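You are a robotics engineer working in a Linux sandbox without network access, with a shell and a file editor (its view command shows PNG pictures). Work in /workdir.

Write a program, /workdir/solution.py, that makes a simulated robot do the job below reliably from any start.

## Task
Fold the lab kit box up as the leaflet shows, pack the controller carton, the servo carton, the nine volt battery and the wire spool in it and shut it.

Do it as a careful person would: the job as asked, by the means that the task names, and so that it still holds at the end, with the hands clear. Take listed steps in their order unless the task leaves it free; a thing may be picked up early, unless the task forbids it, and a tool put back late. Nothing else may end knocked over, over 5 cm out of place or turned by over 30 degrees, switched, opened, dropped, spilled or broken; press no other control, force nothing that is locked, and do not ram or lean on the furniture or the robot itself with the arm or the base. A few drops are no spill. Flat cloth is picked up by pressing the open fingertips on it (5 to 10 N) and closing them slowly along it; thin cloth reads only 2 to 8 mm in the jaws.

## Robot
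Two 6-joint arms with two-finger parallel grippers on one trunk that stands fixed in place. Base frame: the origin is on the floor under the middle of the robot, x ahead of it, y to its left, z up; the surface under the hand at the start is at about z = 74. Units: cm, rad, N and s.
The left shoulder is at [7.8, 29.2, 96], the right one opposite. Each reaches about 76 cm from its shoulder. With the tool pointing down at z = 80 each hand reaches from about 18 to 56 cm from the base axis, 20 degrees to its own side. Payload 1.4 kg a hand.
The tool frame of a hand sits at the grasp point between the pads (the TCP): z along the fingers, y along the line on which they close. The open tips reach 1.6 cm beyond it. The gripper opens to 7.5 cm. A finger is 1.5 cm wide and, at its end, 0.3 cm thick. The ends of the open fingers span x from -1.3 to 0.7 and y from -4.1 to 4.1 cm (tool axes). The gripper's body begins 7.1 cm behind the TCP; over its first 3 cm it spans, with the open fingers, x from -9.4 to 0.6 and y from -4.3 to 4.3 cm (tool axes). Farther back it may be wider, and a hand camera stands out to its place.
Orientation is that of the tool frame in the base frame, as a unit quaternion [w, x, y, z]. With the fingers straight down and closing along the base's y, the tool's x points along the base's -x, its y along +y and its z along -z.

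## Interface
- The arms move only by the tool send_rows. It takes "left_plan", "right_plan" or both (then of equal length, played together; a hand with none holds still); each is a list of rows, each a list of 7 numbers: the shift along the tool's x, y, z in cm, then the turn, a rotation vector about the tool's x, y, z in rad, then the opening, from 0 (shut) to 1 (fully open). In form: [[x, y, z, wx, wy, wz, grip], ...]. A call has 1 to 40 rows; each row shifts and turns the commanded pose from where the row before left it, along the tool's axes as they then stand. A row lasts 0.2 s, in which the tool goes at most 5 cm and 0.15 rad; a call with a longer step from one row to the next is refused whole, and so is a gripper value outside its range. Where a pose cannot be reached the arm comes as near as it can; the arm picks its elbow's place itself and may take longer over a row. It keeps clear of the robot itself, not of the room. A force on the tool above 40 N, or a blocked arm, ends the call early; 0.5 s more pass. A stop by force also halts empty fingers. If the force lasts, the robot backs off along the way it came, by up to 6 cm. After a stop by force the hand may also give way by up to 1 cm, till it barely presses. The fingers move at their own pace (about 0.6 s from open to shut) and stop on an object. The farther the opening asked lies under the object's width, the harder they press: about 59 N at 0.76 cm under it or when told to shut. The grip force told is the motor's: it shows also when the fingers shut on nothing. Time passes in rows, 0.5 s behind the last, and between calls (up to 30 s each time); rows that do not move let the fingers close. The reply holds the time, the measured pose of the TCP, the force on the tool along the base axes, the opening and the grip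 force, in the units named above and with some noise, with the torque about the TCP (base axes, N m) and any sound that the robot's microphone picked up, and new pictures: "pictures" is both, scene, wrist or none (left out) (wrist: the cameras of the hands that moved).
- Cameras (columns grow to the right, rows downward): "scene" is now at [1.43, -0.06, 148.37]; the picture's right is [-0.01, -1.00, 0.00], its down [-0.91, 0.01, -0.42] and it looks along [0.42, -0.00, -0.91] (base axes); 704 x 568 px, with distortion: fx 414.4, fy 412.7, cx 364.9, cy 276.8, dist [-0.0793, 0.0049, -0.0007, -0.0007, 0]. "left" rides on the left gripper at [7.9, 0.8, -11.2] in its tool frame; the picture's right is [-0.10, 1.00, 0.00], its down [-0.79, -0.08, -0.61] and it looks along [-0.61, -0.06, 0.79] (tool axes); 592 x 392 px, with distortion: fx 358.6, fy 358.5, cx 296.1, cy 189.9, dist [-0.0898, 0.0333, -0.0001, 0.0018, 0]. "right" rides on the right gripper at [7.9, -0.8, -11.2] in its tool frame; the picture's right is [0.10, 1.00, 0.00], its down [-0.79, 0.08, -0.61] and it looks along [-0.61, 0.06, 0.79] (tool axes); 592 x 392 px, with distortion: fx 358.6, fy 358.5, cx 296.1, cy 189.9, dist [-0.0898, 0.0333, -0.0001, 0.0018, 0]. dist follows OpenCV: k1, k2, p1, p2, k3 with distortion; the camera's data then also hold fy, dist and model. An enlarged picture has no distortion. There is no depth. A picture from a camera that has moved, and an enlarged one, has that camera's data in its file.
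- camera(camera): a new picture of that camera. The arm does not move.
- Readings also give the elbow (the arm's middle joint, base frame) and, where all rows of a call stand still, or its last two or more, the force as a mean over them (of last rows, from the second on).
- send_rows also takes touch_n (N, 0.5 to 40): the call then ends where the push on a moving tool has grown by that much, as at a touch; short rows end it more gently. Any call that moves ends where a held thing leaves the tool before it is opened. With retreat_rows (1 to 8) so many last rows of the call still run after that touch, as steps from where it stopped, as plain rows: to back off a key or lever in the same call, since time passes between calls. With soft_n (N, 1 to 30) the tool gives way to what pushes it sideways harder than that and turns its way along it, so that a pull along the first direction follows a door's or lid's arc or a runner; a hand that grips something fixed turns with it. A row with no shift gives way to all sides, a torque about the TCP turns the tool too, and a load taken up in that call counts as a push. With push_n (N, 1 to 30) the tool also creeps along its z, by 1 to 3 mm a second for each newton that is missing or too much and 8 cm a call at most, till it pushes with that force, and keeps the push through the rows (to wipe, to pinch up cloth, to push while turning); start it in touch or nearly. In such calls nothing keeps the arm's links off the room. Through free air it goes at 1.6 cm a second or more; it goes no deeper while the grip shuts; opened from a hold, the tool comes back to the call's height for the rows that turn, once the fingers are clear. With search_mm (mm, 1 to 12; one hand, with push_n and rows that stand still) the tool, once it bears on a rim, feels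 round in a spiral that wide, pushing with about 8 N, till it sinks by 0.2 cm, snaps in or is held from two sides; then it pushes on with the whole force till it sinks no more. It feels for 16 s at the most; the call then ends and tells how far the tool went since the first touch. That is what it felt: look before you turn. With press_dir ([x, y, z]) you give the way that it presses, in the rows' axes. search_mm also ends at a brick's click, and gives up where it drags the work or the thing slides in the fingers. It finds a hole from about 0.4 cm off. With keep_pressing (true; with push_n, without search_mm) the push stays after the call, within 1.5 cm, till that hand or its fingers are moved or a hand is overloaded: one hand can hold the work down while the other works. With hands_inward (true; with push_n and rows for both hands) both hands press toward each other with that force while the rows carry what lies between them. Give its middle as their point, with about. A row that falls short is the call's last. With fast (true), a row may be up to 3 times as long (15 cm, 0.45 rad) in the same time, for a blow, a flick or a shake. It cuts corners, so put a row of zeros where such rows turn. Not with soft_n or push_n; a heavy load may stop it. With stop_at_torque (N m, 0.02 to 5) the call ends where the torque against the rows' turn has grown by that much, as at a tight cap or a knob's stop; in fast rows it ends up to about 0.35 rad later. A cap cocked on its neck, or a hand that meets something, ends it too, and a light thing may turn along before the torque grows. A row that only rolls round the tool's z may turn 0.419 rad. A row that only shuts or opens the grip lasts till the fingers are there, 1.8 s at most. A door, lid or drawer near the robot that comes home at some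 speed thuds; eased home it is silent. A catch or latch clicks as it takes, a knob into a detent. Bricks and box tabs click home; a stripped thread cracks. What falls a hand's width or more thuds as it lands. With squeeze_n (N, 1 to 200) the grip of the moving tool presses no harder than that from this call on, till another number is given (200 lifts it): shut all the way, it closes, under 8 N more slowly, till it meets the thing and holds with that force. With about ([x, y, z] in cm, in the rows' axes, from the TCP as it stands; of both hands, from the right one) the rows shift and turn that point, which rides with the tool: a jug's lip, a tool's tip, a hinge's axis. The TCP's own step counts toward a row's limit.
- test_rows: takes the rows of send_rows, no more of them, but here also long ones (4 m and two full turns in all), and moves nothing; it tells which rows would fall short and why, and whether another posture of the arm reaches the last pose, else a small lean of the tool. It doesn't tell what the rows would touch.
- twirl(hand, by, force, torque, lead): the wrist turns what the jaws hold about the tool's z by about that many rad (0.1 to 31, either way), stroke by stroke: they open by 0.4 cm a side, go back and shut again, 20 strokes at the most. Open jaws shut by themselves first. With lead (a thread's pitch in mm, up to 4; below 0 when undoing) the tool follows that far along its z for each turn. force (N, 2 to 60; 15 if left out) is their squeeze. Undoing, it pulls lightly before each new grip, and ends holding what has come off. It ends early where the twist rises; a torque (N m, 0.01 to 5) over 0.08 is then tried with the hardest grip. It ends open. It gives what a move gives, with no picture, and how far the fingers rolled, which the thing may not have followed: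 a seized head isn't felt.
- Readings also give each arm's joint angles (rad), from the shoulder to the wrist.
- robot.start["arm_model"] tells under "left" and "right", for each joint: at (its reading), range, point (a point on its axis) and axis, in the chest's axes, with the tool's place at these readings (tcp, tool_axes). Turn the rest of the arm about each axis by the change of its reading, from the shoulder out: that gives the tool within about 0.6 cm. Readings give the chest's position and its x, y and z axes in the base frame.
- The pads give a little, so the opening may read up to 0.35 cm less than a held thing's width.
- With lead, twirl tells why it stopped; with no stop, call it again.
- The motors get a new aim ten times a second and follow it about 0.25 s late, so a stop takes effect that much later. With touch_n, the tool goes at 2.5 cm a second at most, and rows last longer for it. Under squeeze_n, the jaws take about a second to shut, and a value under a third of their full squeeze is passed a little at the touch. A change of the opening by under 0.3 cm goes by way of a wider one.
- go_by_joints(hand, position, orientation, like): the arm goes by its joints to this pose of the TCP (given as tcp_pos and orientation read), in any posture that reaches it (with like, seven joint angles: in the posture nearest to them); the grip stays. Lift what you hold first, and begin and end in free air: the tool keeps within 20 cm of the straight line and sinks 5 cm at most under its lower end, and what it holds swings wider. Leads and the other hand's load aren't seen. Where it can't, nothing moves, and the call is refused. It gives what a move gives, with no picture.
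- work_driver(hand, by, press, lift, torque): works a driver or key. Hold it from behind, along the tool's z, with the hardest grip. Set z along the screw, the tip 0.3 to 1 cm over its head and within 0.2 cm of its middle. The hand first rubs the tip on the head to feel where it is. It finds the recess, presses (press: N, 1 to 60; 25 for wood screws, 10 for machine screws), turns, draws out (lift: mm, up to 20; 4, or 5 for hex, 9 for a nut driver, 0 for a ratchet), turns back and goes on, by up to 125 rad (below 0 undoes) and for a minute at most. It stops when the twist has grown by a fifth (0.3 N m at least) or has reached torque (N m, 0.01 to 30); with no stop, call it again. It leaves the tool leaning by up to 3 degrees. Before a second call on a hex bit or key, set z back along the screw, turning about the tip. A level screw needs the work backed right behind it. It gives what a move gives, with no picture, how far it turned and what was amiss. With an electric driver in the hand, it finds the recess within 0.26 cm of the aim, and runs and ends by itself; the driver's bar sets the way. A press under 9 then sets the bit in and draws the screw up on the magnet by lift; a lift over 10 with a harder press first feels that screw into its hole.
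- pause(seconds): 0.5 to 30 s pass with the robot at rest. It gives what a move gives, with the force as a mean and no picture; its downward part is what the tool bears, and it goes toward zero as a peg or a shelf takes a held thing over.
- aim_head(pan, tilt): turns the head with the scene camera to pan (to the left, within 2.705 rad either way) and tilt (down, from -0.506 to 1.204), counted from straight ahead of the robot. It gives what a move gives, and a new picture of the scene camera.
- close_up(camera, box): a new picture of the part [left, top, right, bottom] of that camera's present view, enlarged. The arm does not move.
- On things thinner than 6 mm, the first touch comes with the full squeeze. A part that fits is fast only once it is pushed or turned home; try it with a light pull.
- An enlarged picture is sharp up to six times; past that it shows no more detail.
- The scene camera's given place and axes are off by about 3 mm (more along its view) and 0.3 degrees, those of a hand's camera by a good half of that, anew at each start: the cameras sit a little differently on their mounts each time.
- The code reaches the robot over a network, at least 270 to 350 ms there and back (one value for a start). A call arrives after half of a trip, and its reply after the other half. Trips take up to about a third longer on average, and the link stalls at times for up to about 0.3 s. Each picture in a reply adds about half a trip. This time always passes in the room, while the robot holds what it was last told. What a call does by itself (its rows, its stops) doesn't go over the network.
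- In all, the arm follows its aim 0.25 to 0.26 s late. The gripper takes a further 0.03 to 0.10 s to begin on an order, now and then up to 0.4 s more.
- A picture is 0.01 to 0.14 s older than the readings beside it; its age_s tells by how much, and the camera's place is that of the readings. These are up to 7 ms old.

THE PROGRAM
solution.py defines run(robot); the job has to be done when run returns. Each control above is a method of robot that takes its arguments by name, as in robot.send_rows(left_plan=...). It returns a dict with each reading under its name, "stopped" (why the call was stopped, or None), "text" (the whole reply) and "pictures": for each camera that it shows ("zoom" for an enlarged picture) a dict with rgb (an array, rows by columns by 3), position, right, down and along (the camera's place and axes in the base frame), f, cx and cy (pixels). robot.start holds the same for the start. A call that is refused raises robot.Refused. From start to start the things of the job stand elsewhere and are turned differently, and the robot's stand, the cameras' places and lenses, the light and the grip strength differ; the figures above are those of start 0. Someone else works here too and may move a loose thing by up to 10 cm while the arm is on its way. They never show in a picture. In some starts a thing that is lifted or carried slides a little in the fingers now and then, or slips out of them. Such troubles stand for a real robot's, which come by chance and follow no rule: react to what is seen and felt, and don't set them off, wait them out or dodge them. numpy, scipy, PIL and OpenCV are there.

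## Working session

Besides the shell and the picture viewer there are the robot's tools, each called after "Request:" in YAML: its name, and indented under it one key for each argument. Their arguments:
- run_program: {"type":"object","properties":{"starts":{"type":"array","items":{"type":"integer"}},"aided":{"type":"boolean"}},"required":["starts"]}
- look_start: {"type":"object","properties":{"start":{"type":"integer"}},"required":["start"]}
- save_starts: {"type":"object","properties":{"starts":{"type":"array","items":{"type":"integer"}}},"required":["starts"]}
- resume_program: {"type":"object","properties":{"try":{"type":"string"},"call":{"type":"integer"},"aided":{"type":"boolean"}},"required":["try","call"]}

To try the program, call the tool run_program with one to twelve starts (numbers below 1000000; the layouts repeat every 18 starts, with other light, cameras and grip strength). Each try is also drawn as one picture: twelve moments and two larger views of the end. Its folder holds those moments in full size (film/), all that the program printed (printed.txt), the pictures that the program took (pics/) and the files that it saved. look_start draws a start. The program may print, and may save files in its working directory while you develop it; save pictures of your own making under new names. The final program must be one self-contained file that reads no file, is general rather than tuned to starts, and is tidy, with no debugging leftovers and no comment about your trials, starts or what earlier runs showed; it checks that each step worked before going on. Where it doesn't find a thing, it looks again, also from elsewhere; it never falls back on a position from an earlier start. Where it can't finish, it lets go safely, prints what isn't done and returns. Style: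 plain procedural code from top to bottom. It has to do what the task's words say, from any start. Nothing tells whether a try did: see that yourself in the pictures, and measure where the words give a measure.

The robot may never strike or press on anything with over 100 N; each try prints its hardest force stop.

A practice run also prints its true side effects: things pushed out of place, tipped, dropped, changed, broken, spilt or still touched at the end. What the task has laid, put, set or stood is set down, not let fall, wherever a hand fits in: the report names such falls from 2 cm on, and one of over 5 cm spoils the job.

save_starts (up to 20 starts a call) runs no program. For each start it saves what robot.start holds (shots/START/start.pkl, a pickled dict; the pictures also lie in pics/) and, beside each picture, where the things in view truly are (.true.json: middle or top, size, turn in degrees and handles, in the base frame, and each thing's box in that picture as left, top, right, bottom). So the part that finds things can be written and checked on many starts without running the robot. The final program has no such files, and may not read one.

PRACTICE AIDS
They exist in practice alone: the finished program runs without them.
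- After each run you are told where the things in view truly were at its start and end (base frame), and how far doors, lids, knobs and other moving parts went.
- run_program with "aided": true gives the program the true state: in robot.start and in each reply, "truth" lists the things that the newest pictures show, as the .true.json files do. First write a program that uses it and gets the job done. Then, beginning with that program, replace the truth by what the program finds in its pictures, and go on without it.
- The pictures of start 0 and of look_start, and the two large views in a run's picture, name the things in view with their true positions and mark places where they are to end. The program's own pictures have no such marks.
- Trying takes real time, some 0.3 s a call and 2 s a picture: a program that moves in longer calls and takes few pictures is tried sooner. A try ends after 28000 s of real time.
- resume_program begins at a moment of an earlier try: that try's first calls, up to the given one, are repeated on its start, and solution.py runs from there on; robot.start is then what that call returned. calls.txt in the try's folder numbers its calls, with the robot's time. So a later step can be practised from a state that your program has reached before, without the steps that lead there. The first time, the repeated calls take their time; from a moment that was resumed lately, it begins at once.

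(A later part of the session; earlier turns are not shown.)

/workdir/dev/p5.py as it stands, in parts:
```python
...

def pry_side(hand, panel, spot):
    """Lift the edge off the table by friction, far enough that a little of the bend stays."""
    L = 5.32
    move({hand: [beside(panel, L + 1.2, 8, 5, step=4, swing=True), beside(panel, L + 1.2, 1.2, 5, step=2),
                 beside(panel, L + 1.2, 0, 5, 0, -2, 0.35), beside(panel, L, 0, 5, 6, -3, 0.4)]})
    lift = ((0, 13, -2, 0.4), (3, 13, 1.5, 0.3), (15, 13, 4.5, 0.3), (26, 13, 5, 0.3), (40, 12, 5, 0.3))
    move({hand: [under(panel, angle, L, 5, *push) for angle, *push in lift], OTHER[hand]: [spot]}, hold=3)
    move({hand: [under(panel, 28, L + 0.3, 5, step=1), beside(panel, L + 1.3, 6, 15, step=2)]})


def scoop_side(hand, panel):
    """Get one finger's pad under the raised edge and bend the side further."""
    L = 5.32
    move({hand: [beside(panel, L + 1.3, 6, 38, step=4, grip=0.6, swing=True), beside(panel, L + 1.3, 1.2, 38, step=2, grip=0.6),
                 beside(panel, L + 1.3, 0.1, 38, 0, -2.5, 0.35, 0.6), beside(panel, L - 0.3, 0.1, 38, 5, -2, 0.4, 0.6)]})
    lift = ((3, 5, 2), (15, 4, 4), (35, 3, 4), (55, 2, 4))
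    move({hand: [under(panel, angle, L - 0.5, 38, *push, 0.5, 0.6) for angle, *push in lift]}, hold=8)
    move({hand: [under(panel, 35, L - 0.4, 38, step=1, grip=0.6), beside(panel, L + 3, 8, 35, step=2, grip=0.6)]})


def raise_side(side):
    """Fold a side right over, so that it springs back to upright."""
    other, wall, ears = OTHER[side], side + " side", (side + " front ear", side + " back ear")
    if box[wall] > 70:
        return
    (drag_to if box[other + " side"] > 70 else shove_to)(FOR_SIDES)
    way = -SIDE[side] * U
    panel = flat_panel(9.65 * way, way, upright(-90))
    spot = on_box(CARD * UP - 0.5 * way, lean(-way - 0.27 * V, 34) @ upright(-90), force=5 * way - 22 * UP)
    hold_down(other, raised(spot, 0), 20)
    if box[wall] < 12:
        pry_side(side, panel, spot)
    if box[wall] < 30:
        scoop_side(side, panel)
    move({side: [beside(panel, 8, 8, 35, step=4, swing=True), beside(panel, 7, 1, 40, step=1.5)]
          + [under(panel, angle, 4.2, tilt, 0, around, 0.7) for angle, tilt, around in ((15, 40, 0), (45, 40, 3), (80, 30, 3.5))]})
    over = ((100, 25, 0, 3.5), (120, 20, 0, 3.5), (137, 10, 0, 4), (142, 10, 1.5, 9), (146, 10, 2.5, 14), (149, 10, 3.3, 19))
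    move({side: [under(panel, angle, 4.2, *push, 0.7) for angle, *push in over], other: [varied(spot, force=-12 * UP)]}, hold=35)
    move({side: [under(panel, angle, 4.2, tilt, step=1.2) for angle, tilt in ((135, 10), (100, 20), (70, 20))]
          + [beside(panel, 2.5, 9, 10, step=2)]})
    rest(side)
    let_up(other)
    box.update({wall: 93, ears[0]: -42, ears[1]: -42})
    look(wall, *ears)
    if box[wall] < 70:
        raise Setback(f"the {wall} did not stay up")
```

```bash
cd /workdir; cat dev/p4.py; sed -n 1,175p dev/p5.py
```

```text
# ---------------------------------------------------------------- finding the things

# hue: the range of log red / green and of log blue / green; berth: its place on the box's floor
THINGS = {
    "controller carton": SimpleNamespace(size=(7.5, 5.2, 2.0), hue=(-9, -0.45, -0.3, 0.22), berth=(4.2, -2.4)),
    "servo carton": SimpleNamespace(size=(5.6, 3.8, 2.0), hue=(-9, -0.15, 0.28, 9), berth=(-3.6, -3.1)),
    "nine volt battery": SimpleNamespace(size=(4.8, 2.6, 1.7), hue=(0, 0.33, -9, -0.6), berth=(3.9, 3.8)),
    "wire spool": SimpleNamespace(size=(4.8, 4.8, 2.0), hue=(0.42, 9, -9, -0.35), berth=(-3.4, 2.6)),
}


def hue_map(logs, name):
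    red, blue = logs[..., 0] - logs[..., 1], logs[..., 2] - logs[..., 1]
    a, b, c, d = THINGS[name].hue
    return (a < red) & (red < b) & (c < blue) & (blue < d) & (logs[..., 1] > -1.7)


def spot(view, name, near=(40, 0), within=70):
    """Roughly where on the table the thing's colour shows, or None."""
    patches = ~grown(~grown(hue_map(colours(view), name), 3), 4)
    _, _, stats, centres = cv2.connectedComponentsWithStats(patches.astype(np.uint8))
    found = []
    for area, centre in zip(stats[1:, cv2.CC_STAT_AREA], centres[1:]):
        p = on_level(view, centre, TABLE + 1.6)
        size = area * (np.linalg.norm(p - view.pose[:3, 3]) / view.K[0, 0]) ** 2
        if 0.8 < size < 70 and np.linalg.norm(p[:2] - near) < within:
            found.append((size, *p[:2]))
    return np.array(max(found)[1:]) if found else None


def thing_parts(name, x, y, yaw):
    """The thing's solid and, on a carton, its white strip."""
    length, width, height = THINGS[name].size
    T = rigid(turn(UP, yaw), (x, y, TABLE))
    if length == width:
        return moved(T, slab([heading(a)[:2] * width / 2 for a in range(0, 360, 20)], height)), []
    solid = moved(T, slab(product((-length / 2, length / 2), (-width / 2, width / 2)), height))
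    strip = moved(T, list(product((-length / 2, length / 2), (-0.5 * width, -0.18 * width), [height])))
    return solid, [strip] * ("carton" in name)


def cropped(view, points):
    pixels = project(view, points)
    limit = np.array(view.rgb.shape[1::-1])
    left, top = np.clip(pixels.min(axis=0), 0, limit - 20).astype(int)
    right, bottom = np.clip(pixels.max(axis=0), 20, limit).astype(int)
    return varied(view, rgb=view.rgb[top:bottom, left:right], K=view.K - [[0, 0, left], [0, 0, top], [0, 0, 0]])


def fit_thing(view, name, near):
    """The thing's x, y and yaw, by matching its outline round a rough place; None if it fits ill."""
    view = cropped(view, slab(product(near[0] + (-7, 7), near[1] + (-7, 7)), 0) + TABLE * UP)
    logs = colours(view)
    cm = view.K[0, 0] / np.linalg.norm(np.r_[near, TABLE] - view.pose[:3, 3])
    own = hue_map(logs, name)
    dark = (logs.max(axis=2) < -0.45) & ~np.any([hue_map(logs, other) for other in THINGS], axis=0)
    bulky = grown(~grown(~dark, int(2 * cm)), int(2.2 * cm))
    seen = own if "carton" in name else own | dark & ~bulky
    seen = ~grown(~grown(seen, int(0.3 * cm)), int(0.3 * cm))
    evidence = np.where(own, 1.5, np.where(bulky, 0, 2.0 * seen - 1)).astype(np.float32)
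    pose = np.r_[near, 0]
    for turns, reach in ((range(0, 360, 12), 2.5), (range(-12, 13, 4), 0.8), (range(-3, 4), 0.4)):
        pad = int(reach * cm)
        padded = np.pad(evidence, pad)
        tries = []
        for yaw in pose[2] + turns:
            solid, strip = thing_parts(name, *pose[:2], yaw)
            shape = outline_image(view, [solid]) - outline_image(view, strip)
            _, score, _, place = cv2.minMaxLoc(cv2.matchTemplate(padded, shape / max(shape.sum(), 1), cv2.TM_CCORR))
            tries.append((score, *place, yaw))
        score, *place, yaw = max(tries)
        pixel = project(view, np.r_[pose[:2], TABLE + 1]) + place - pad
        pose = np.r_[on_level(view, pixel, TABLE + 1)[:2], wrap(yaw)]
    return pose if score > 0.55 else None


def search_views():
    """Pictures that between them show the whole table, the cheapest first."""
    link.scene = shoot("scene")
    yield link.scene
    for y in (30, -30, 0):
        yield close_up([(18, y - 20, TABLE), (60, y + 20, TABLE), (18, y + 20, TABLE), (60, y - 20, TABLE)], 10)
    for hand, y in product(SIDE, (36, 14)):
        w = waypoint((33, y * SIDE[hand], TABLE + 26), upright(-90 * SIDE[hand]), grip=1, step=4.5, swing=True)
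        move({hand: [w]}, hold=1)
        view = shoot(hand)
        rest(hand)
        yield view


def locate(name):
    """Find the thing anew; tells whether its outline was made out too."""
    rest()
    near = next((p for p in (spot(view, name) for view in search_views()) if p is not None), None)
    if near is None:
        raise Setback(f"the {name} was not found")
    view = close_up([np.r_[near, TABLE]], 55)
    nearer = spot(view, name, near, 5)
    pose = fit_thing(view, name, near if nearer is None else nearer)
    things[name] = np.r_[near, 0] if pose is None else pose
    return pose is not None


# ---------------------------------------------------------------- room to work in

def filled(corners, count=6):
    """Points spread over a convex part."""
    return np.linspace(corners[:, None], corners[None], count).reshape(-1, 3)


def obstacles(leaving_out=None):
    """Points on what stands on the table: the box's raised panels and the things."""
    points = np.concatenate([filled(part[1::2]) for part in box_parts(box)])
    points = [points[points[:, 2] > TABLE + 1.5], [(0, 0, 0)]]
    points += [filled(thing_parts(name, *pose)[0][1::2], 4) for name, pose in things.items() if name != leaving_out]
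    return np.unique(np.concatenate(points).round(), axis=0)


def room_gap(b, points):
    """Clearance of an arm's balls from these points, and from the back left where the leaflet leans."""
    x, y, z, r = b.T
    leaflet = np.hypot(np.maximum(0.87 * (52 - x) + 0.5 * (z - TABLE), 0), np.maximum(27 - y, 0)) - r
    return min(leaflet.min(), (np.linalg.norm(b[:, None, :3] - points, axis=2) - r[:, None]).min())


def path_ease(hand, path, points):
    """The least ease along the waypoints, with their clearance counted in, and all their balls."""
    least, swept = 1, []
    for w in path:
        score, b = ease(hand, w)
        least = min(least, score if b is None else min(score, room_gap(b[0, 1:], points) / 0.7))
        if least < 0:
            return least, None
        swept.append(b)
    return least, np.concatenate(swept, axis=1)


def miss(hand):
    """By how much the hand is read to be off its last waypoint."""
    w = arms[hand].last
    return moved(true_frame(hand, read_joints(hand)), w.at) - w.p


# ---------------------------------------------------------------- carrying things

def backed(w, by, aside=0, **changes):
    return varied(w, p=w.p + w.R @ (aside, 0, -by), force=np.zeros(3), **changes)


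def best_grip(name, square=False, hands=SIDE):
    """The hand and waypoint to grip a thing with; if `square`, upright and across its width."""
    x, y, yaw = things[name]
    length, width, _ = THINGS[name].size
    turns = range(0, 360, 30) if length == width else (0, 180) if square or length > 6 else (0, 90, 180, 270)
    slants = [(0, 0)] if square else product((0, 12, -12, 24, -24, 36, -36, 48, -48), (0, 10, -10, 20, -20))
    points = obstacles(name)
    best = (-9, None, None)
    for (pitch, roll), by, hand in product(slants, turns, hands):
        merit = SIDE[hand] * y / 200 - abs(pitch) / 60 - abs(roll) / 20
        if merit + 1 > best[0]:
            R = upright(yaw + by) @ turn(V, pitch) @ turn(U, roll)
            w = waypoint((x, y, TABLE + 0.3 + 3.9 * abs(R[2, 1]) + 0.6 * abs(R[2, 0])), R, grip=1, step=1.5)
            fingers = np.c_[w.p + np.array(list(product((0, -1.5), (-4.2, 4.2), [-1]))) @ R.T, [0.8] * 4]
            score = min(path_ease(hand, [w, backed(w, 7, 2)], points)[0], room_gap(fingers, points) / 0.7)
            if score > 0.1 and merit + score > best[0]:
                best = (merit + score, hand, w)
    return best[1:]


def seen_by_hand(hand, name):
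    view = shoot(hand)
    near = spot(view, name, things[name][:2], 14)
    return None if near is None else fit_thing(view, name, near)


def pick(name, square=False):
    """Grip the thing after a last look from close by; gives the hand and its waypoint."""
    for attempt in range(6):
        hand, grip = best_grip(name, square)
        if hand is None:
            raise Setback(f"there is no way to grip the {name}")
        rest(OTHER[hand])
        hovers = [backed(grip, by, aside, step=4.5, swing=True) for by, aside in ((9, 4), (7, 2), (13, 1))]
        hovers = [w for w in hovers if ease(hand, w)[0] > 0.1]
        move({hand: [hovers[attempt % len(hovers)]]}, hold=1)
        before = things[name]
        pose = seen_by_hand(hand, name)
        if pose is not None:
            things[name] = pose
        elif attempt % 2 == 0 or not locate(name):
            continue
        closer = best_grip(name, square, [hand])[1]
        if np.linalg.norm(things[name][:2] - before[:2]) < 1.5 and closer is not None:
            break
    else:
        raise Setback(f"the {name} was not made out")
    move({hand: [backed(closer, 7, 1, step=4, swing=True), backed(closer, 3, step=2.5), closer]})
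    if miss(hand)[2] < 0.9:
        move({hand: [varied(closer, grip=0)]}, hold=4, squeeze_n=30)
        if min(abs(finger_gap(hand) + 0.1 - size) for size in THINGS[name].size[:2]) < 0.4:
            link.held = hand, name
            return hand, varied(closer, grip=0)
    move({hand: [closer] * 4 + [backed(closer, 7)]}, squeeze_n=200)
    raise Setback(f"the {name} was not gripped")


def carry(hand, path, place, opening):
    """Take the held thing along the path, set it down at the place and draw back."""
    move({hand: path + [raised(place, 2, step=1.5), varied(place, step=0.6)]})
    link.held = None
    move({hand: [varied(place, grip=opening)] * 4 + [raised(place, 9, grip=opening)]}, squeeze_n=200)


def gap_to(points, others):
    return np.linalg.norm(np.asarray(points)[:, None, :2] - np.asarray(others)[:, :2], axis=2).min()


def out_of_the_way(name):
    x, y, _ = things[name]
    blank = np.concatenate([filled(part[::2]) for part in box_parts(box)])
    return (y > 33.5 or y < -38.5) and gap_to([(x, y)], blank) > 8 and best_grip(name, True)[0] is not None


def parking_place(hand, name, grip):
    """A waypoint that sets the gripped thing down on bare table, well clear of the work."""
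    logs = colours(link.scene)
    blank = np.concatenate([filled(part[::2]) for part in box_parts(box)])
    others = [pose for other, pose in things.items() if other != name] or [(0, 0)]
    points = obstacles(name)
    best = (-9, None)
    for x, y in product(range(28, 45, 3), (37, 40, 43, 46) if hand == "left" else (-41, -43, -45)):
        patch = from_above(link.scene, logs, (x, y), 4.5, 0.5, TABLE)
        unevenness = np.ptp(patch[..., 1]) + abs(patch[..., 1].mean()) / 2
        if gap_to([(x, y)], [things[name]]) < 7:
            unevenness = 0.4
        merit = min(gap_to([(x, y)], others) - 11, gap_to([(x, y)], blank) - 10, 0)
        merit -= 3 * np.clip(unevenness - 0.45, 0, 1) + abs(abs(y) - 41) / 30 + min(abs(x - 31), abs(x - 42)) / 20
        for by in range(-180, 180, 30):
            if merit + 1 - abs(by) / 400 > best[0]:
                w = varied(grip, p=np.r_[x, y, grip.p[2]], R=turn(UP, by) @ grip.R)
                score = path_ease(hand, [w, raised(w, 9)], points)[0]
                if score > 0.1 and merit + score - abs(by) / 400 > best[0]:
                    best = (merit + score - abs(by) / 400, w)
    return best[1]


def set_aside(name):
    hand, grip = pick(name)
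    place = parking_place(hand, name, grip) or grip
    lifted = raised(grip, 3.5, step=1.5)
    if ease(hand, lifted)[0] < 0.1:
        lifted = backed(grip, 4, step=1.5)
    carry(hand, [lifted, raised(place, 3.5, step=3, swing=True)], place, 1)
    locate(name)


def clear_table():
    """Set the things aside, since the box has to be turned where they lie."""
    for name in THINGS:
        locate(name)
    for _ in range(8):
        in_the_way = [name for name in THINGS if not out_of_the_way(name)]
        if not in_the_way:
            return
        set_aside(max(in_the_way, key=lambda name: abs(things[name][1]) * (best_grip(name)[0] is not None)))
    raise Setback("the table was not cleared")


# ---------------------------------------------------------------- handling the box

def pressing(spot, force, **changes):
    return varied(spot, force=spot.force * (1, 1, 0) - force * UP, grip=0, **changes)


def hold_down(hand, spot, force):
    move({hand: [raised(spot, 9, grip=0, step=4.5, swing=True)]})
```

```bash
cd /workdir; sed -n 175,336p dev/p5.py; for s in 0 1 2 3 4 5 6 10 11 12 15 17; do echo "== $s"; awk '/STEP 3/{f=1} /STEP 5/{exit} f' runs/066_start$s/log.txt | grep -E "VARIANT|pry_side|pry_closed|scoop_side|raise_side:|SETBACK" | sed -E 's/^ *[0-9]+ +[0-9]+ +//; s/(rfe|lfe|rbe|lbe)=[-0-9.]+ ?//g; s/[lr]\[[^]]*\] g[0-9.]+ //g; s/pry_side/p/; s/scoop_side/s/; s/raise_side/r/; s/VARIANT /\nV/; s/\| //' | grep -vE "^[a-z_]+:[0-9]+ *$" | tr '\n' ' ' | sed 's/ V/\nV/g' | cut -c1-400; echo; done
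```

```text
    move({hand: [raised(spot, 9, grip=0, step=4.5, swing=True)]})
    check_box_unmoved()
    move({hand: [raised(spot, 1.2), varied(spot, force=-3 * UP, step=0.35), pressing(spot, force)]})


def let_up(hand):
    w = arms[hand].last
    move({hand: [raised(w, 0, step=2.5), raised(w, 9, step=2.5)]})
    rest(hand)


def way_to(goal):
    """Poses of the box in small steps from where it lies to the goal (x, y, yaw)."""
    start = np.array([box["x"], box["y"], wrap(box["yaw"] + 120) - 120])
    steps = int(max(np.linalg.norm((goal - start)[:2]) / 2.5, abs(goal[2] - start[2]) / 10)) + 1
    return [dict(box, **dict(zip(POSE, pose))) for pose in np.linspace(start, goal, steps + 1)]


def riding(w, model):
    """The waypoint carried along with the box to another pose."""
    T = box_frame(model) @ np.linalg.inv(box_frame(box))
    return varied(w, p=moved(T, w.p), R=T[:3, :3] @ w.R)


def slide(hand, pinch, way):
    move({hand: [raised(riding(pinch, model), 0.1, grip=0, step=1.2) for model in way]}, hold=2)
    box.update(way[-1])


def lies_at(goal):
    return np.hypot(box["x"] - goal[0], box["y"] - goal[1]) < 2 and abs(wrap(box["yaw"] - goal[2])) < 6


def shove_to(goal):
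    """Slide the flat blank to the goal under one fingertip of each hand."""
    for _ in range(5):
        if lies_at(goal):
            return
        way = way_to(goal)
        across = turn(UP, -way[len(way) // 2]["yaw"]) @ V
        paths = {}
        for hand, s in SIDE.items():
            spots = [moved(box_frame(model), 11 * s * across + CARD * UP) for model in way]
            pulls = np.gradient(spots, axis=0)
            forces = 3.5 * pulls / np.linalg.norm(pulls, axis=1, keepdims=True) - 8 * UP
            choices = [[waypoint(p, lean((-back, s, 0), tilt) @ upright(azimuth * s), force=force, grip=0, step=1)
                        for p, force in zip(spots, forces)]
                       for back, tilt, azimuth in product((0.5, 0, 1.2), (20, 33), (180, 120))]
            paths[hand] = max(choices, key=lambda path: path_ease(hand, path + [raised(path[0], 6), raised(path[-1], 6)], obstacles())[0])
        move({hand: [raised(path[0], 6, step=4.5, swing=True)] for hand, path in paths.items()})
        check_box_unmoved()
        move({hand: [raised(path[0], 1.2, step=2), varied(path[0], force=-3 * UP, step=0.35), varied(path[0], force=-8 * UP), *path]
              for hand, path in paths.items()}, hold=2)
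        move({hand: [varied(path[-1], force=path[-1].force * part) for part in (0.7, 0.4, 0.2, 0)] + [raised(path[-1], 6, step=2.5)]
              for hand, path in paths.items()})
        rest()
        box.update(way[-1])
        look()
    raise Setback("the blank was not brought to its place")


def drag_to(goal):
    """Slide the box to the goal by a side wall, taking a new hold where the arm's reach ends."""
    for _ in range(5):
        if lies_at(goal):
            return
        way = way_to(goal)
        holds = []
        for hand, side, along, azimuth, pitch in product(SIDE, SIDE, (0, -3, 3), (90, -90), (0, 15, -15, 30, -30)):
            if box[side + " side"] > 70:
                pinch = on_box((-9.65 * SIDE[side], along, 2.6), turn(U, pitch) @ upright(azimuth), step=1.2)
                scores = []
                for model in way:
                    scores.append(min(ease(hand, riding(pinch, model))[0], 1))
                    if scores[-1] < 0.3 or ease(hand, raised(riding(pinch, model), 6))[0] < 0.1:
                        scores.pop()
                        break
                holds.append((len(scores), min(scores, default=0) - abs(pitch) / 100 - abs(along) / 20, hand, pinch))
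        count, _, hand, pinch = max(holds, key=lambda hold: hold[:2])
        if count < 2:
            raise Setback("there is no way to take hold of the box")
        move({hand: [raised(pinch, 7, grip=0.45, step=4.5, swing=True)]})
        check_box_unmoved()
        move({hand: [pinch, varied(pinch, grip=0)]}, hold=4)
        gripped = finger_gap(hand) > 0.1
        if gripped:
            slide(hand, pinch, way[:count])
        w = raised(arms[hand].last, 0, grip=0.45, step=2.5)
        move({hand: [w] * 4 + [raised(w, 6)]})
        rest(hand)
        look()
    raise Setback("the box was not brought to its place")


def flat_panel(crease, way, R):
    """A flat panel's crease, the way it extends, and the axes of the hand that is to lift it."""
    return SimpleNamespace(crease=np.array(crease, float), way=np.array(way, float), R=R)


def beside(panel, out, z, tilt, inward=0, upward=0, step=0.5, grip=0, swing=False):
    """The finger that pushes is so far out from the crease, leans outward by tilt and pushes so hard."""
    face = 3.75 * grip if grip else -0.25
    at = (0.6 * np.sign(np.round(-panel.R[2, 0], 2)), face * np.sign(panel.R[:, 1] @ panel.way), 1.6)
    return on_box(panel.crease + out * panel.way + z * UP, lean(panel.way, tilt) @ panel.R, at,
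                  upward * UP - inward * panel.way, grip=grip, step=step, swing=swing)


def under(panel, angle, radius, tilt, inward=0, around=0, step=0.4, grip=0):
    """As beside, on the underside of the panel raised by the angle, pushing along and across it."""
    c, s, _ = heading(angle)
    return beside(panel, radius * c + s * CARD / 2, radius * s + (1 - c) * CARD / 2, tilt,
                  inward * c + around * s, around * c - inward * s, step, grip)


# ---------------------------------------------------------------- the side walls

def pry_side(hand, panel, spot):
    """Lift the edge off the table by friction, far enough that a little of the bend stays."""
    L = 5.32
    move({hand: [beside(panel, L + 1.2, 8, 5, step=4, swing=True), beside(panel, L + 1.2, 1.2, 5, step=2),
                 beside(panel, L + 1.2, 0, 5, 0, -2, 0.35), beside(panel, L, 0, 5, 6, -3, 0.4)]})
    lift = ((0, 13, -2, 0.4), (3, 13, 1.5, 0.3), (15, 13, 4.5, 0.3), (26, 13, 5, 0.3), (40, 12, 5, 0.3))
    move({hand: [under(panel, angle, L, 5, *push) for angle, *push in lift], OTHER[hand]: [spot]}, hold=3)
    move({hand: [under(panel, 28, L + 0.3, 5, step=1), beside(panel, L + 1.3, 6, 15, step=2)]})


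def scoop_side(hand, panel):
    """Get one finger's pad under the raised edge and bend the side further."""
    L = 5.32
    move({hand: [beside(panel, L + 1.3, 6, 38, step=4, grip=0.6, swing=True), beside(panel, L + 1.3, 1.2, 38, step=2, grip=0.6),
                 beside(panel, L + 1.3, 0.1, 38, 0, -2.5, 0.35, 0.6), beside(panel, L - 0.3, 0.1, 38, 5, -2, 0.4, 0.6)]})
    lift = ((3, 5, 2), (15, 4, 4), (35, 3, 4), (55, 2, 4))
    move({hand: [under(panel, angle, L - 0.5, 38, *push, 0.5, 0.6) for angle, *push in lift]}, hold=8)
    move({hand: [under(panel, 35, L - 0.4, 38, step=1, grip=0.6), beside(panel, L + 3, 8, 35, step=2, grip=0.6)]})


def raise_side(side):
    """Fold a side right over, so that it springs back to upright."""
    other, wall, ears = OTHER[side], side + " side", (side + " front ear", side + " back ear")
    if box[wall] > 70:
        return
    (drag_to if box[other + " side"] > 70 else shove_to)(FOR_SIDES)
    way = -SIDE[side] * U
    panel = flat_panel(9.65 * way, way, upright(-90))
    spot = on_box(CARD * UP - 0.5 * way, lean(-way - 0.27 * V, 34) @ upright(-90), force=5 * way - 22 * UP)
    hold_down(other, raised(spot, 0), 20)
    if box[wall] < 12:
        pry_side(side, panel, spot)
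    if box[wall] < 30:
        scoop_side(side, panel)
    move({side: [beside(panel, 8, 8, 35, step=4, swing=True), beside(panel, 7, 1, 40, step=1.5)]
          + [under(panel, angle, 4.2, tilt, 0, around, 0.7) for angle, tilt, around in ((15, 40, 0), (45, 40, 3), (80, 30, 3.5))]})
    over = ((100, 25, 0, 3.5), (120, 20, 0, 3.5), (137, 10, 0, 4), (142, 10, 1.5, 9), (146, 10, 2.5, 14), (149, 10, 3.3, 19))
    move({side: [under(panel, angle, 4.2, *push, 0.7) for angle, *push in over], other: [varied(spot, force=-12 * UP)]}, hold=35)
    move({side: [under(panel, angle, 4.2, tilt, step=1.2) for angle, tilt in ((135, 10), (100, 20), (70, 20))]
          + [beside(panel, 2.5, 9, 10, step=2)]})
    rest(side)
    let_up(other)
    box.update({wall: 93, ears[0]: -42, ears[1]: -42})
    look(wall, *ears)
    if box[wall] < 70:
        raise Setback(f"the {wall} did not stay up")
== 0
SETBACK shove_to:1031 the blank was not brought to its place 
V1 p:1660 ls=25 p:1661 ls=7 s:1105 ls=53 s:1106 ls=26 r:1123 ls=74 r:1126 ls=160  r:1127 ls=94  
V0 p:1095 rs=10 s:1102 rs=13 s:1105 rs=54 s:1106 rs=26 r:1123 rs=75 r:1126 rs=160  r:1127 rs=94  

== 1

V2 p:1660 ls=31 p:1661 ls=11 s:1102 ls=14 s:1105 ls=53 s:1106 ls=26 r:1123 ls=76 r:1126 ls=160  r:1127 ls=94  
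V1 p:1660 rs=18 p:1661 rs=3 s:1102 rs=7 s:1105 rs=54 s:1106 rs=26 r:1123 rs=72 r:1126 rs=160  r:1127 rs=94  

== 2

V0 p:1095 ls=7 NOTE s:1102 stopped in row 15 (left hand): the force on the tool passed its limit at 40 N (the readings are from after the stop); the commanded pose is now the measured one s:1102 ls=10 s:1105 ls=53 s:1106 ls=26 r:1123 ls=75 r:1126 ls=160  r:1127 ls=95  
V2 p:1660 rs=20 p:1661 rs=5 s:1105 rs=53 s:1106 rs=26 r:1123 rs=72 r:1126 rs=160  r:1127 rs=94  

== 3

V1 p:1660 ls=19 p:1661 ls=4 s:1102 ls=7 s:1105 ls=55 s:1106 ls=27 r:1123 ls=73 r:1126 ls=160  r:1127 ls=94  
V0 p:1095 rs=26 p:1096 rs=8 s:1102 rs=12 s:1105 rs=54 s:1106 rs=26 r:1123 rs=74 r:1126 rs=160  r:1127 rs=94  

== 4

V1 p:1660 ls=4 SETBACK r:1134 the left side did not stay up 
V1 p:1660 ls=41 p:1661 ls=18 s:1105 ls=52 s:1106 ls=26 r:1123 ls=74 r:1126 ls=160  r:1127 ls=94  
V0 p:1095 rs=6 s:1102 rs=10 s:1105 rs=53 s:1106 rs=26 r:1123 rs=71 r:1126 rs=160 r:1127 rs=94 

== 5

V2 p:1660 ls=37 p:1661 ls=15 s:1102 ls=18 s:1105 ls=54 s:1106 ls=26 r:1123 ls=74 r:1126 ls=160  r:1127 ls=94  
V1 p:1657 box[ 40.7   0.9 -93.    0. ] p:1660 rs=3 SETBACK r:1134 the right side did not stay up 
V1 NOTE p:1657 stopped in row 25 (left hand): the force on the tool passed its limit at 40 N (the readings are from after the stop); the commanded pose is now the measured one p:1657 box[ 40.8   1.4 -93.    0. ] p:1660 rs=35 p:1661 rs=14 s:1105 rs=53 s:1106 rs=26 r:1123 rs=70 r:1126 rs=160  r:1127 rs=94  

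== 6

V0 p:1095 ls=6 s:1102 ls=9 s:1105 ls=54 s:1106 ls=26 r:1123 ls=74 r:1126 ls=160  r:1127 ls=94  
V2 p:1660 rs=34 p:1661 rs=14 s:1105 rs=54 s:1106 rs=26 r:1123 rs=73 r:1126 rs=160  r:1127 rs=94  

== 10

V1 p:1660 ls=23 p:1661 ls=6 s:1102 ls=10 s:1105 ls=54 s:1106 ls=27 r:1123 ls=72 r:1126 ls=160  r:1127 ls=94  
V0 p:1095 rs=6 s:1102 rs=8 s:1105 rs=55 s:1106 rs=27 r:1123 rs=75 r:1126 rs=160  r:1127 ls=92 rs=95  

== 11

V0 p:1095 ls=5 s:1102 ls=11 s:1105 ls=54 s:1106 ls=26 r:1123 ls=74 r:1126 ls=160  r:1127 ls=94  
V2 s:1105 rs=43 s:1106 rs=19 r:1123 rs=78 r:1126 rs=160  r:1127 rs=95  

== 12

V1 p:1660 ls=20 p:1661 ls=4 s:1102 ls=8 s:1105 ls=57 s:1106 ls=28 r:1123 ls=72 r:1126 ls=160  r:1127 ls=94  
V0 p:1095 rs=8 s:1102 rs=12 s:1105 rs=56 s:1106 rs=27 r:1123 rs=76 r:1126 rs=160  r:1127 rs=94  

== 15
SETBACK shove_to:1031 the blank was not brought to its place 
V2 SETBACK r:1134 the left side did not stay up 
V2 SETBACK r:1134 the left side did not stay up 
V2 p:1660 ls=33 p:1661 ls=13 s:1102 ls=17 s:1105 ls=53 s:1106 ls=26 r:1123 ls=72 r:1126 ls=160  r:1127 ls=94  
V1 s:1105 rs=2 SETBACK r:1134 the right side did not stay up 
V1 p:1660 rs=29 p:1661 rs=10 s:1102 rs=14 s:1105 rs=54 s:1106 rs=26 r:1123 rs=73 r:1126 rs=160  r:1127 rs=94  

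== 17

V1 SETBACK r:1134 the left side did not stay up 
V1 s:1105 ls=3 SETBACK r:1134 the left side did not stay up 
V1 p:1660 ls=33 p:1661 ls=13 s:1105 ls=54 s:1106 ls=26 r:1123 ls=75 r:1126 ls=160  r:1127 ls=94  
V0 p:1095 rs=5 s:1102 rs=11 s:1105 rs=54 s:1106 rs=26 r:1123 rs=73 r:1126 rs=160  r:1127 rs=94  
```

```bash
cd /workdir; for s in 0 15 2 3 4 5 11; do echo "== $s"; awk '/STEP 3/{f=1} /VARIANT/{exit} f' runs/066_start$s/log.txt | grep -E "shove_to:10(2[5-9])|SETBACK" | grep -v "| $" | sed -E 's/^ *[0-9]+ +[0-9]+ +//; s/ g0.0[0-9]//g' | cut -c1-130; done; grep -n "FOR_SIDES =" -A6 dev/p*.py
```

```text
== 0
SETBACK shove_to:1031 the blank was not brought to its place
== 15
SETBACK shove_to:1031 the blank was not brought to its place
== 2
shove_to:1026 l[ 0.1 -0.2  0. ] r[0.3 0.2 0.1] | box[ 41.   -0.8 -78.    0. ]
== 3
== 4
== 5
== 11
dev/p1.py:22:FOR_SIDES = (40, 0, -90)
dev/p1.py-23-FOR_FRONT = (37, 4, -180)
dev/p1.py-24-FOR_WING = {"left": (42, 10, -200), "right": (44, 10, -190)}
dev/p1.py-25-FOR_FLAP = (39, 7, -182)
dev/p1.py-26-FOR_SHUTTING = (39, 4, -186)
dev/p1.py-27-
dev/p1.py-28-link = SimpleNamespace(robot=None, reply=None, scene=None, held=None, clicks=0)
```

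```bash
cd /workdir; for s in 0 15 2 3 4 5 11 12; do echo "== $s"; awk '/STEP 3/{f=1} /VARIANT/{exit} f' runs/066_start$s/log.txt | grep -E "shove_to.*box|SETBACK" | sed -E 's/^ *[0-9]+ +[0-9]+ +//; s/ g0.0[0-9]//g; s/shove_to:10//' | cut -c1-130; done; awk '/STEP 3/{f=1} /VARIANT/{exit} f' runs/066_start0/log.txt | head -24 | cut -c1-140
```

```text
== 0
24 l[-2.3 -2.1 -0.1] r[ 0.9  0.2 -0.1] | box[ 39.1   0.4 -78.    0. ]
24 l[-1.1 -2.3 -0.1] r[-0.1  0.3 -0. ] | box[ 39.4   0.1 -81.    0. ]
24 l[-0.6 -2.  -0.1] r[-0.   0.4 -0. ] | box[ 39.6  -0.1 -83.    0. ]
SETBACK 31 the blank was not brought to its place
== 15
24 l[-0.3 -0.1  0.1] r[ 1.7 -0.   0. ] | box[  40.3    2.2 -119.     0. ]
24 l[-0.2  0.1  0.1] r[ 0.9 -1.1  0. ] | box[  40.7    0.8 -105.     0. ]
24 l[-0.2  0.1  0.1] r[ 0.5 -1.1  0. ] | box[  40.5    0.5 -100.     0. ]
24 l[ 0.  -0.1  0. ] r[ 0.3 -1.   0. ] | box[ 40.4   0.3 -96.    0. ]
SETBACK 31 the blank was not brought to its place
== 2
24 l[-0.8 -0.9  0.1] r[ 0.4 -0.3 -0. ] | box[ 40.8  -0.7 -76.    0. ]
26 l[ 0.1 -0.2  0. ] r[0.3 0.2 0.1] | box[ 41.   -0.8 -78.    0. ]
24 l[-0.6 -0.5  0.1] r[ 0.3  0.5 -0. ] | box[ 40.6  -0.3 -84.    0. ]
24 l[-0.4 -0.3  0. ] r[-0.1 -0.2 -0. ] | box[ 40.3  -0.1 -87.    0. ]
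== 3
24 l[-1.7 -0.   0.1] r[-0.2 -0.1  0.2] | box[  43.1    1.1 -107.     0. ]
24 l[-0.7  1.3  0.1] r[ 0.7 -0.3  0.1] | box[ 41.5   0.1 -98.    0. ]
24 l[-0.2  1.3  0.1] r[ 0.3 -0.2  0.1] | box[ 41.1  -0.1 -96.    0. ]
== 4
24 l[0.  0.2 0. ] r[ 0.6 -0.5 -0. ] | box[  39.3    3.5 -106.     0. ]
24 l[-0.1  0.1  0.1] r[ 0.5 -0.6 -0. ] | box[ 40.    0.8 -95.    0. ]
== 5
24 l[ 0.2 -1.  -0.2] r[ 0.3 -0.2 -0. ] | box[ 41.1   0.3 -99.    0. ]
24 l[-0.1 -0.1 -0.2] r[ 0.4 -0.2 -0.1] | box[ 40.6   0.3 -94.    0. ]
== 11
24 l[-1.2 -1.5 -0. ] r[0.4 0.3 0. ] | box[ 38.9   1.8 -83.    0. ]
24 l[-0.8 -1.4 -0. ] r[-0.1  0.2  0. ] | box[ 39.5   0.9 -86.    0. ]
== 12
24 l[-0.3  0.   0.1] r[ 1.  -1.5 -0. ] | box[ 39.4  -0.5 -95.    0. ]
 72  173 STEP 3 raise_side left
 73  180 shove_to:1022 l[ 0.1  0.1 -0.2] g0.00 r[-0.1  0.1  0.1] g0.01 | 
 74  180 LOOK misfit 0.007 err [-0.   0.1  0.4]  cpu 1.8 | 
 75  189 shove_to:1024 l[-2.3 -2.1 -0.1] g0.00 r[ 0.9  0.2 -0.1] g0.01 | box[ 39.1   0.4 -78.    0. ]
 76  192 shove_to:1026 l[-0.1 -0.2 -0. ] g0.00 r[0.4 0.  0. ] g0.01 | 
 77  195 rest | 
 78  195 LOOK misfit 0.008 err [-0.   0.1 -0.4]  cpu 1.6 | 
 79  201 shove_to:1022 l[0.2 0.3 0.2] g0.00 r[-0.4  0.3 -0. ] g0.01 | 
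 80  201 LOOK misfit 0.009 err [-0.   0.1 -0.4]  cpu 2.3 | 
 81  208 shove_to:1024 l[-1.1 -2.3 -0.1] g0.00 r[-0.1  0.3 -0. ] g0.01 | box[ 39.4   0.1 -81.    0. ]
 82  211 shove_to:1026 l[ 0.1 -0.1  0.2] g0.00 r[-0.1  0.3 -0.1] g0.01 | 
 83  214 rest | 
 84  214 LOOK misfit 0.008 err [-0.1  0.1 -0.2]  cpu 2.4 | 
 85  221 shove_to:1022 l[0.2 0.1 0.2] g0.00 r[-0.1  0.4 -0.2] g0.01 | 
 86  221 LOOK misfit 0.008 err [-0.1  0.1 -0.1]  cpu 2.0 | 
 87  227 shove_to:1024 l[-0.6 -2.  -0.1] g0.00 r[-0.   0.4 -0. ] g0.01 | box[ 39.6  -0.1 -83.    0. ]
 88  230 shove_to:1026 l[0.1 0.1 0.2] g0.00 r[-0. -0. -0.] g0.01 | 
 89  233 rest | 
 90  233 LOOK misfit 0.008 err [-0.1  0.1 -0.2]  cpu 2.2 | 
 91  240 shove_to:1022 l[-0.   0.1  0.1] g0.00 r[-0.   0.5  0.4] g0.01 | 
 92  240 LOOK misfit 0.008 err [-0.1  0.1 -0.2]  cpu 1.6 | 
 93  246 shove_to:1024 l[-0.6 -1.8 -0. ] g0.00 r[ 0.1  0.3 -0. ] g0.01 | 
 94  248 shove_to:1026 l[ 0.1 -0.1  0.1] g0.00 r[ 0.   0.1 -0. ] g0.01 | 
 95  251 rest | 
```

```bash
cd /workdir; for s in 4 10 12; do echo "== $s"; grep -B7 -A12 "not gripped" runs/066_start$s/log.txt | grep -E "THING|pick:|SETBACK" | cut -c1-130; done; echo; for s in 0 1 3 4 5 10 11; do echo "== $s"; awk '/STEP 9/{f=1} /STEP 14/{exit} f' runs/066_start$s/log.txt | grep -E "LOOK|NOTE|SETB" | sed -E 's/^ *[0-9]+ +[0-9]+ +//; s/cpu.*//; s/LOOK misfit//' | grep -E "back|wing|flap|NOTE" | awk '{printf "%s;", $0}' | sed -E 's/err \[[^]]*\] //g; s/ +/ /g' | cut -c1-600; echo; done
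```

```text
== 4
294  956 THING cc scene [ 43.1  40.1 -66. ] err [-0.1  0.   0. ] z 75.0 tilt 0
296  968 pick:882 l[-0.3  0.   0. ] g7.51 | 
297  968 THING cc left [ 42.9  40.2 -66. ] err [-0.3  0.1  0. ] z 75.0 tilt 0
298  971 pick:894 l[-0.1 -0.2 -0.1] g7.51 | 
299  975 pick:896 l[ 0.  -0.3 -0.4] g0.00 | 
300  978 pick:900 l[ 0.  -0.2 -0.2] g7.46 | 
300  978 SETBACK pick:901 the controller carton was not gripped
308  989 THING cc scene [ 44.2  34.  -66. ] err [-0.1  0.1  0. ] z 75.0 tilt 0
310  997 pick:882 l[-0.3  0.2  0.2] g7.46 | 
311  997 THING cc left [ 44.1  34.  -66. ] err [-0.2  0.1  0. ] z 75.0 tilt 0
312 1000 pick:894 l[-0.2 -0.2  0.1] g7.46 | 
313 1002 pick:896 l[ 0.  -0.1 -0.2] g5.06 | 
== 10
 54  132 THING cc scene [ 30.8  39.9 -71. ] err [ 0.1 -0.1  0. ] z 75.0 tilt 0
 55  139 pick:882 r[-0.5  0.1 -0. ] g7.48 | 
 56  139 THING ws right [ 50.5 -26.9 -36. ] err [ 0.2 -0.5  0. ] z 75.0 tilt 0
 57  143 pick:894 r[0.  0.1 0.3] g7.48 | 
 58  147 pick:896 r[ 0.1 -0.1 -0.1] g0.00 | 
 59  150 pick:900 r[ 0.1 -0.1 -0. ] g7.50 | 
 59  150 SETBACK pick:901 the wire spool was not gripped
 67  162 THING cc scene [ 30.8  39.9 -71. ] err [ 0.1 -0.1  0. ] z 75.0 tilt 0
 69  162 THING sc scene [ 52.9  19.6 -23. ] err [ 0.2 -0.3  0. ] z 75.0 tilt 0
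 71  162 THING nvb scene [ 33.4 -25.7 -44. ] err [-0.3 -0.2  2. ] z 74.8 tilt 0
 73  162 THING ws scene [ 44.5 -24.  -50. ] err [ 0.1 -0.4  0. ] z 75.0 tilt 0
 74  176 pick:882 r[-0.4 -0.2 -0. ] g7.50 | 
 75  176 THING nvb right [ 33.7 -25.8 -45. ] err [ 0.  -0.3  1. ] z 74.8 tilt 0
 76  179 pick:894 r[-0.1  0.1  0. ] g7.50 | 
== 12
 63  155 THING nvb scene [ 30.5 -40.4 -83. ] err [-0.2 -0.2  1. ] z 74.8 tilt 0
 64  164 pick:882 r[ 0.1  0.  -0. ] g7.49 | 
 65  164 THING ws right [ 18.2 -21.7 -55. ] err [-0.3 -0.4  0. ] z 75.0 tilt 0
 66  170 pick:894 r[0.1 0.  0.2] g7.49 | 
 67  174 pick:896 r[-0.2 -0.4  0.1] g1.75 | 
 68  177 pick:900 r[-0.   0.1  0.1] g7.51 | 
 68  177 SETBACK pick:901 the wire spool was not gripped
 76  188 THING cc scene [ 30.8  39.8 -31. ] err [-0.1  0.   0. ] z 75.0 tilt 0
 78  188 THING sc scene [ 18.8  19.1 168. ] err [-0.1  0.1  0. ] z 75.0 tilt 0
 80  188 THING nvb scene [ 30.5 -40.4 -83. ] err [-0.2 -0.2  1. ] z 74.8 tilt 0
 82  188 THING ws scene None err None z 75.0 tilt 0
 83  206 pick:882 r[-0.1  0.  -0.2] g7.51 | 
 84  206 THING ws right [ 18.3 -19.9 -51. ] err [-0.2 -0.2  0. ] z 75.0 tilt 0
 85  212 pick:894 r[ 0.1 -0.1 -0. ] g7.51 | 

== 0
 0.005 back -0/-0 lid 0/-0? ; 0.007 back 28/26 lid 7/8? ; 0.005 back 25/26 lid 9/8? ; 0.008 back 27/26 lid 6/8? lw 87/89? ; 0.007 back 26/26 lid 7/8? ; 0.005 back 22/25 lid 11/8? rw 90/87? ; 0.005 back 23/25 lid 10/8? ; 0.005 back 25/27 lid 9/8? flap 71/71? ; 0.004 back 24/26 lid 10/8? ; 0.005 back 24/26? lid 9/8 ;

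== 1
 0.005 back 1/-0 lid -1/-0? ; 0.005 back 26/26 lid 7/7? ; 0.005 back 25/26 lid 9/7? ; 0.006 back 26/24 lid 5/7? lw 89/90? ; 0.006 back 26/24 lid 5/7? ; 0.004 back 24/25 lid 6/4? rw 86/85? ; 0.004 back 24/25 lid 6/4? ; 0.004 back 26/27 lid 9/8? flap 71/72? ; 0.004 back 25/27 lid 9/8? ; 0.004 back 25/26? lid 8/7 ;

== 3
 0.005 back 1/-0 lid -1/-0? ; 0.005 back 25/26 lid 8/7? ; 0.004 back 24/26 lid 9/7? ; 0.006 back 24/24 lid 6/8? lw 88/89? ; 0.006 back 25/24 lid 6/8? ; 0.006 back 25/26 lid 4/5? rw 106/85? ; 0.005 back 25/26 lid 4/5? ; 0.004 back 26/28 lid 9/8? flap 71/71? ; 0.004 back 26/27 lid 9/8? ; 0.005 back 25/27? lid 9/8 ;

== 4
 0.005 back 1/-0 lid -1/-0? ; 0.006 back 27/26 lid 7/7? ; 0.005 back 25/26 lid 9/7? ; 0.007 back 25/25 lid 6/8? lw 88/90? ; 0.007 back 25/25 lid 6/8? ; 0.004 back 22/25 lid 9/6? rw 87/85? ; 0.005 back 23/25 lid 8/6? ; 0.005 back 25/27 lid 9/8? flap 70/72? ; 0.004 back 24/27 lid 10/8? ; 0.005 back 24/27? lid 10/8 ;

== 5
 0.005 back 0/-0 lid -0/-0? ; 0.007 back 27/26 lid 7/7? ; 0.005 back 25/26 lid 9/7? ; 0.007 back 26/25 lid 6/8? lw 89/90? ; 0.007 back 26/25 lid 6/8? ; 0.004 back 24/26 lid 8/5? rw 88/86? ; 0.005 back 24/26 lid 7/5? ; 0.004 back 25/27 lid 10/8? flap 70/71? ; 0.004 back 25/27 lid 10/8? ; 0.004 back 25/27? lid 9/8 ;

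== 10
 0.003 back 0/-0 lid -0/-0? ; 0.005 back 29/26 lid 6/8? ; 0.003 back 25/26 lid 9/8? ; 0.005 back 26/26 lid 6/8? lw 88/89? ; 0.005 back 27/26 lid 6/8? ; 0.003 back 25/26 lid 7/6? rw 88/86? ; 0.004 back 25/26 lid 8/6? ; 0.003 back 26/27 lid 10/9? flap 70/70? ; 0.003 back 25/27 lid 10/9? ; 0.003 back 25/27? lid 10/9 ;

== 11
 0.006 back 0/-0 lid -0/-0? ; 0.007 back 26/26 lid 8/7? ; 0.006 back 25/26 lid 9/7? ; 0.007 back 24/24 lid 5/7? lw 89/90? ; 0.007 back 24/24 lid 5/7? ; 0.005 back 23/25 lid 6/5? rw 87/84? ; 0.005 back 23/25 lid 7/5? ; 0.004 back 26/27 lid 9/8? flap 71/72? ; 0.004 back 25/27 lid 9/8? ; 0.005 back 25/27? lid 9/8 ;
```

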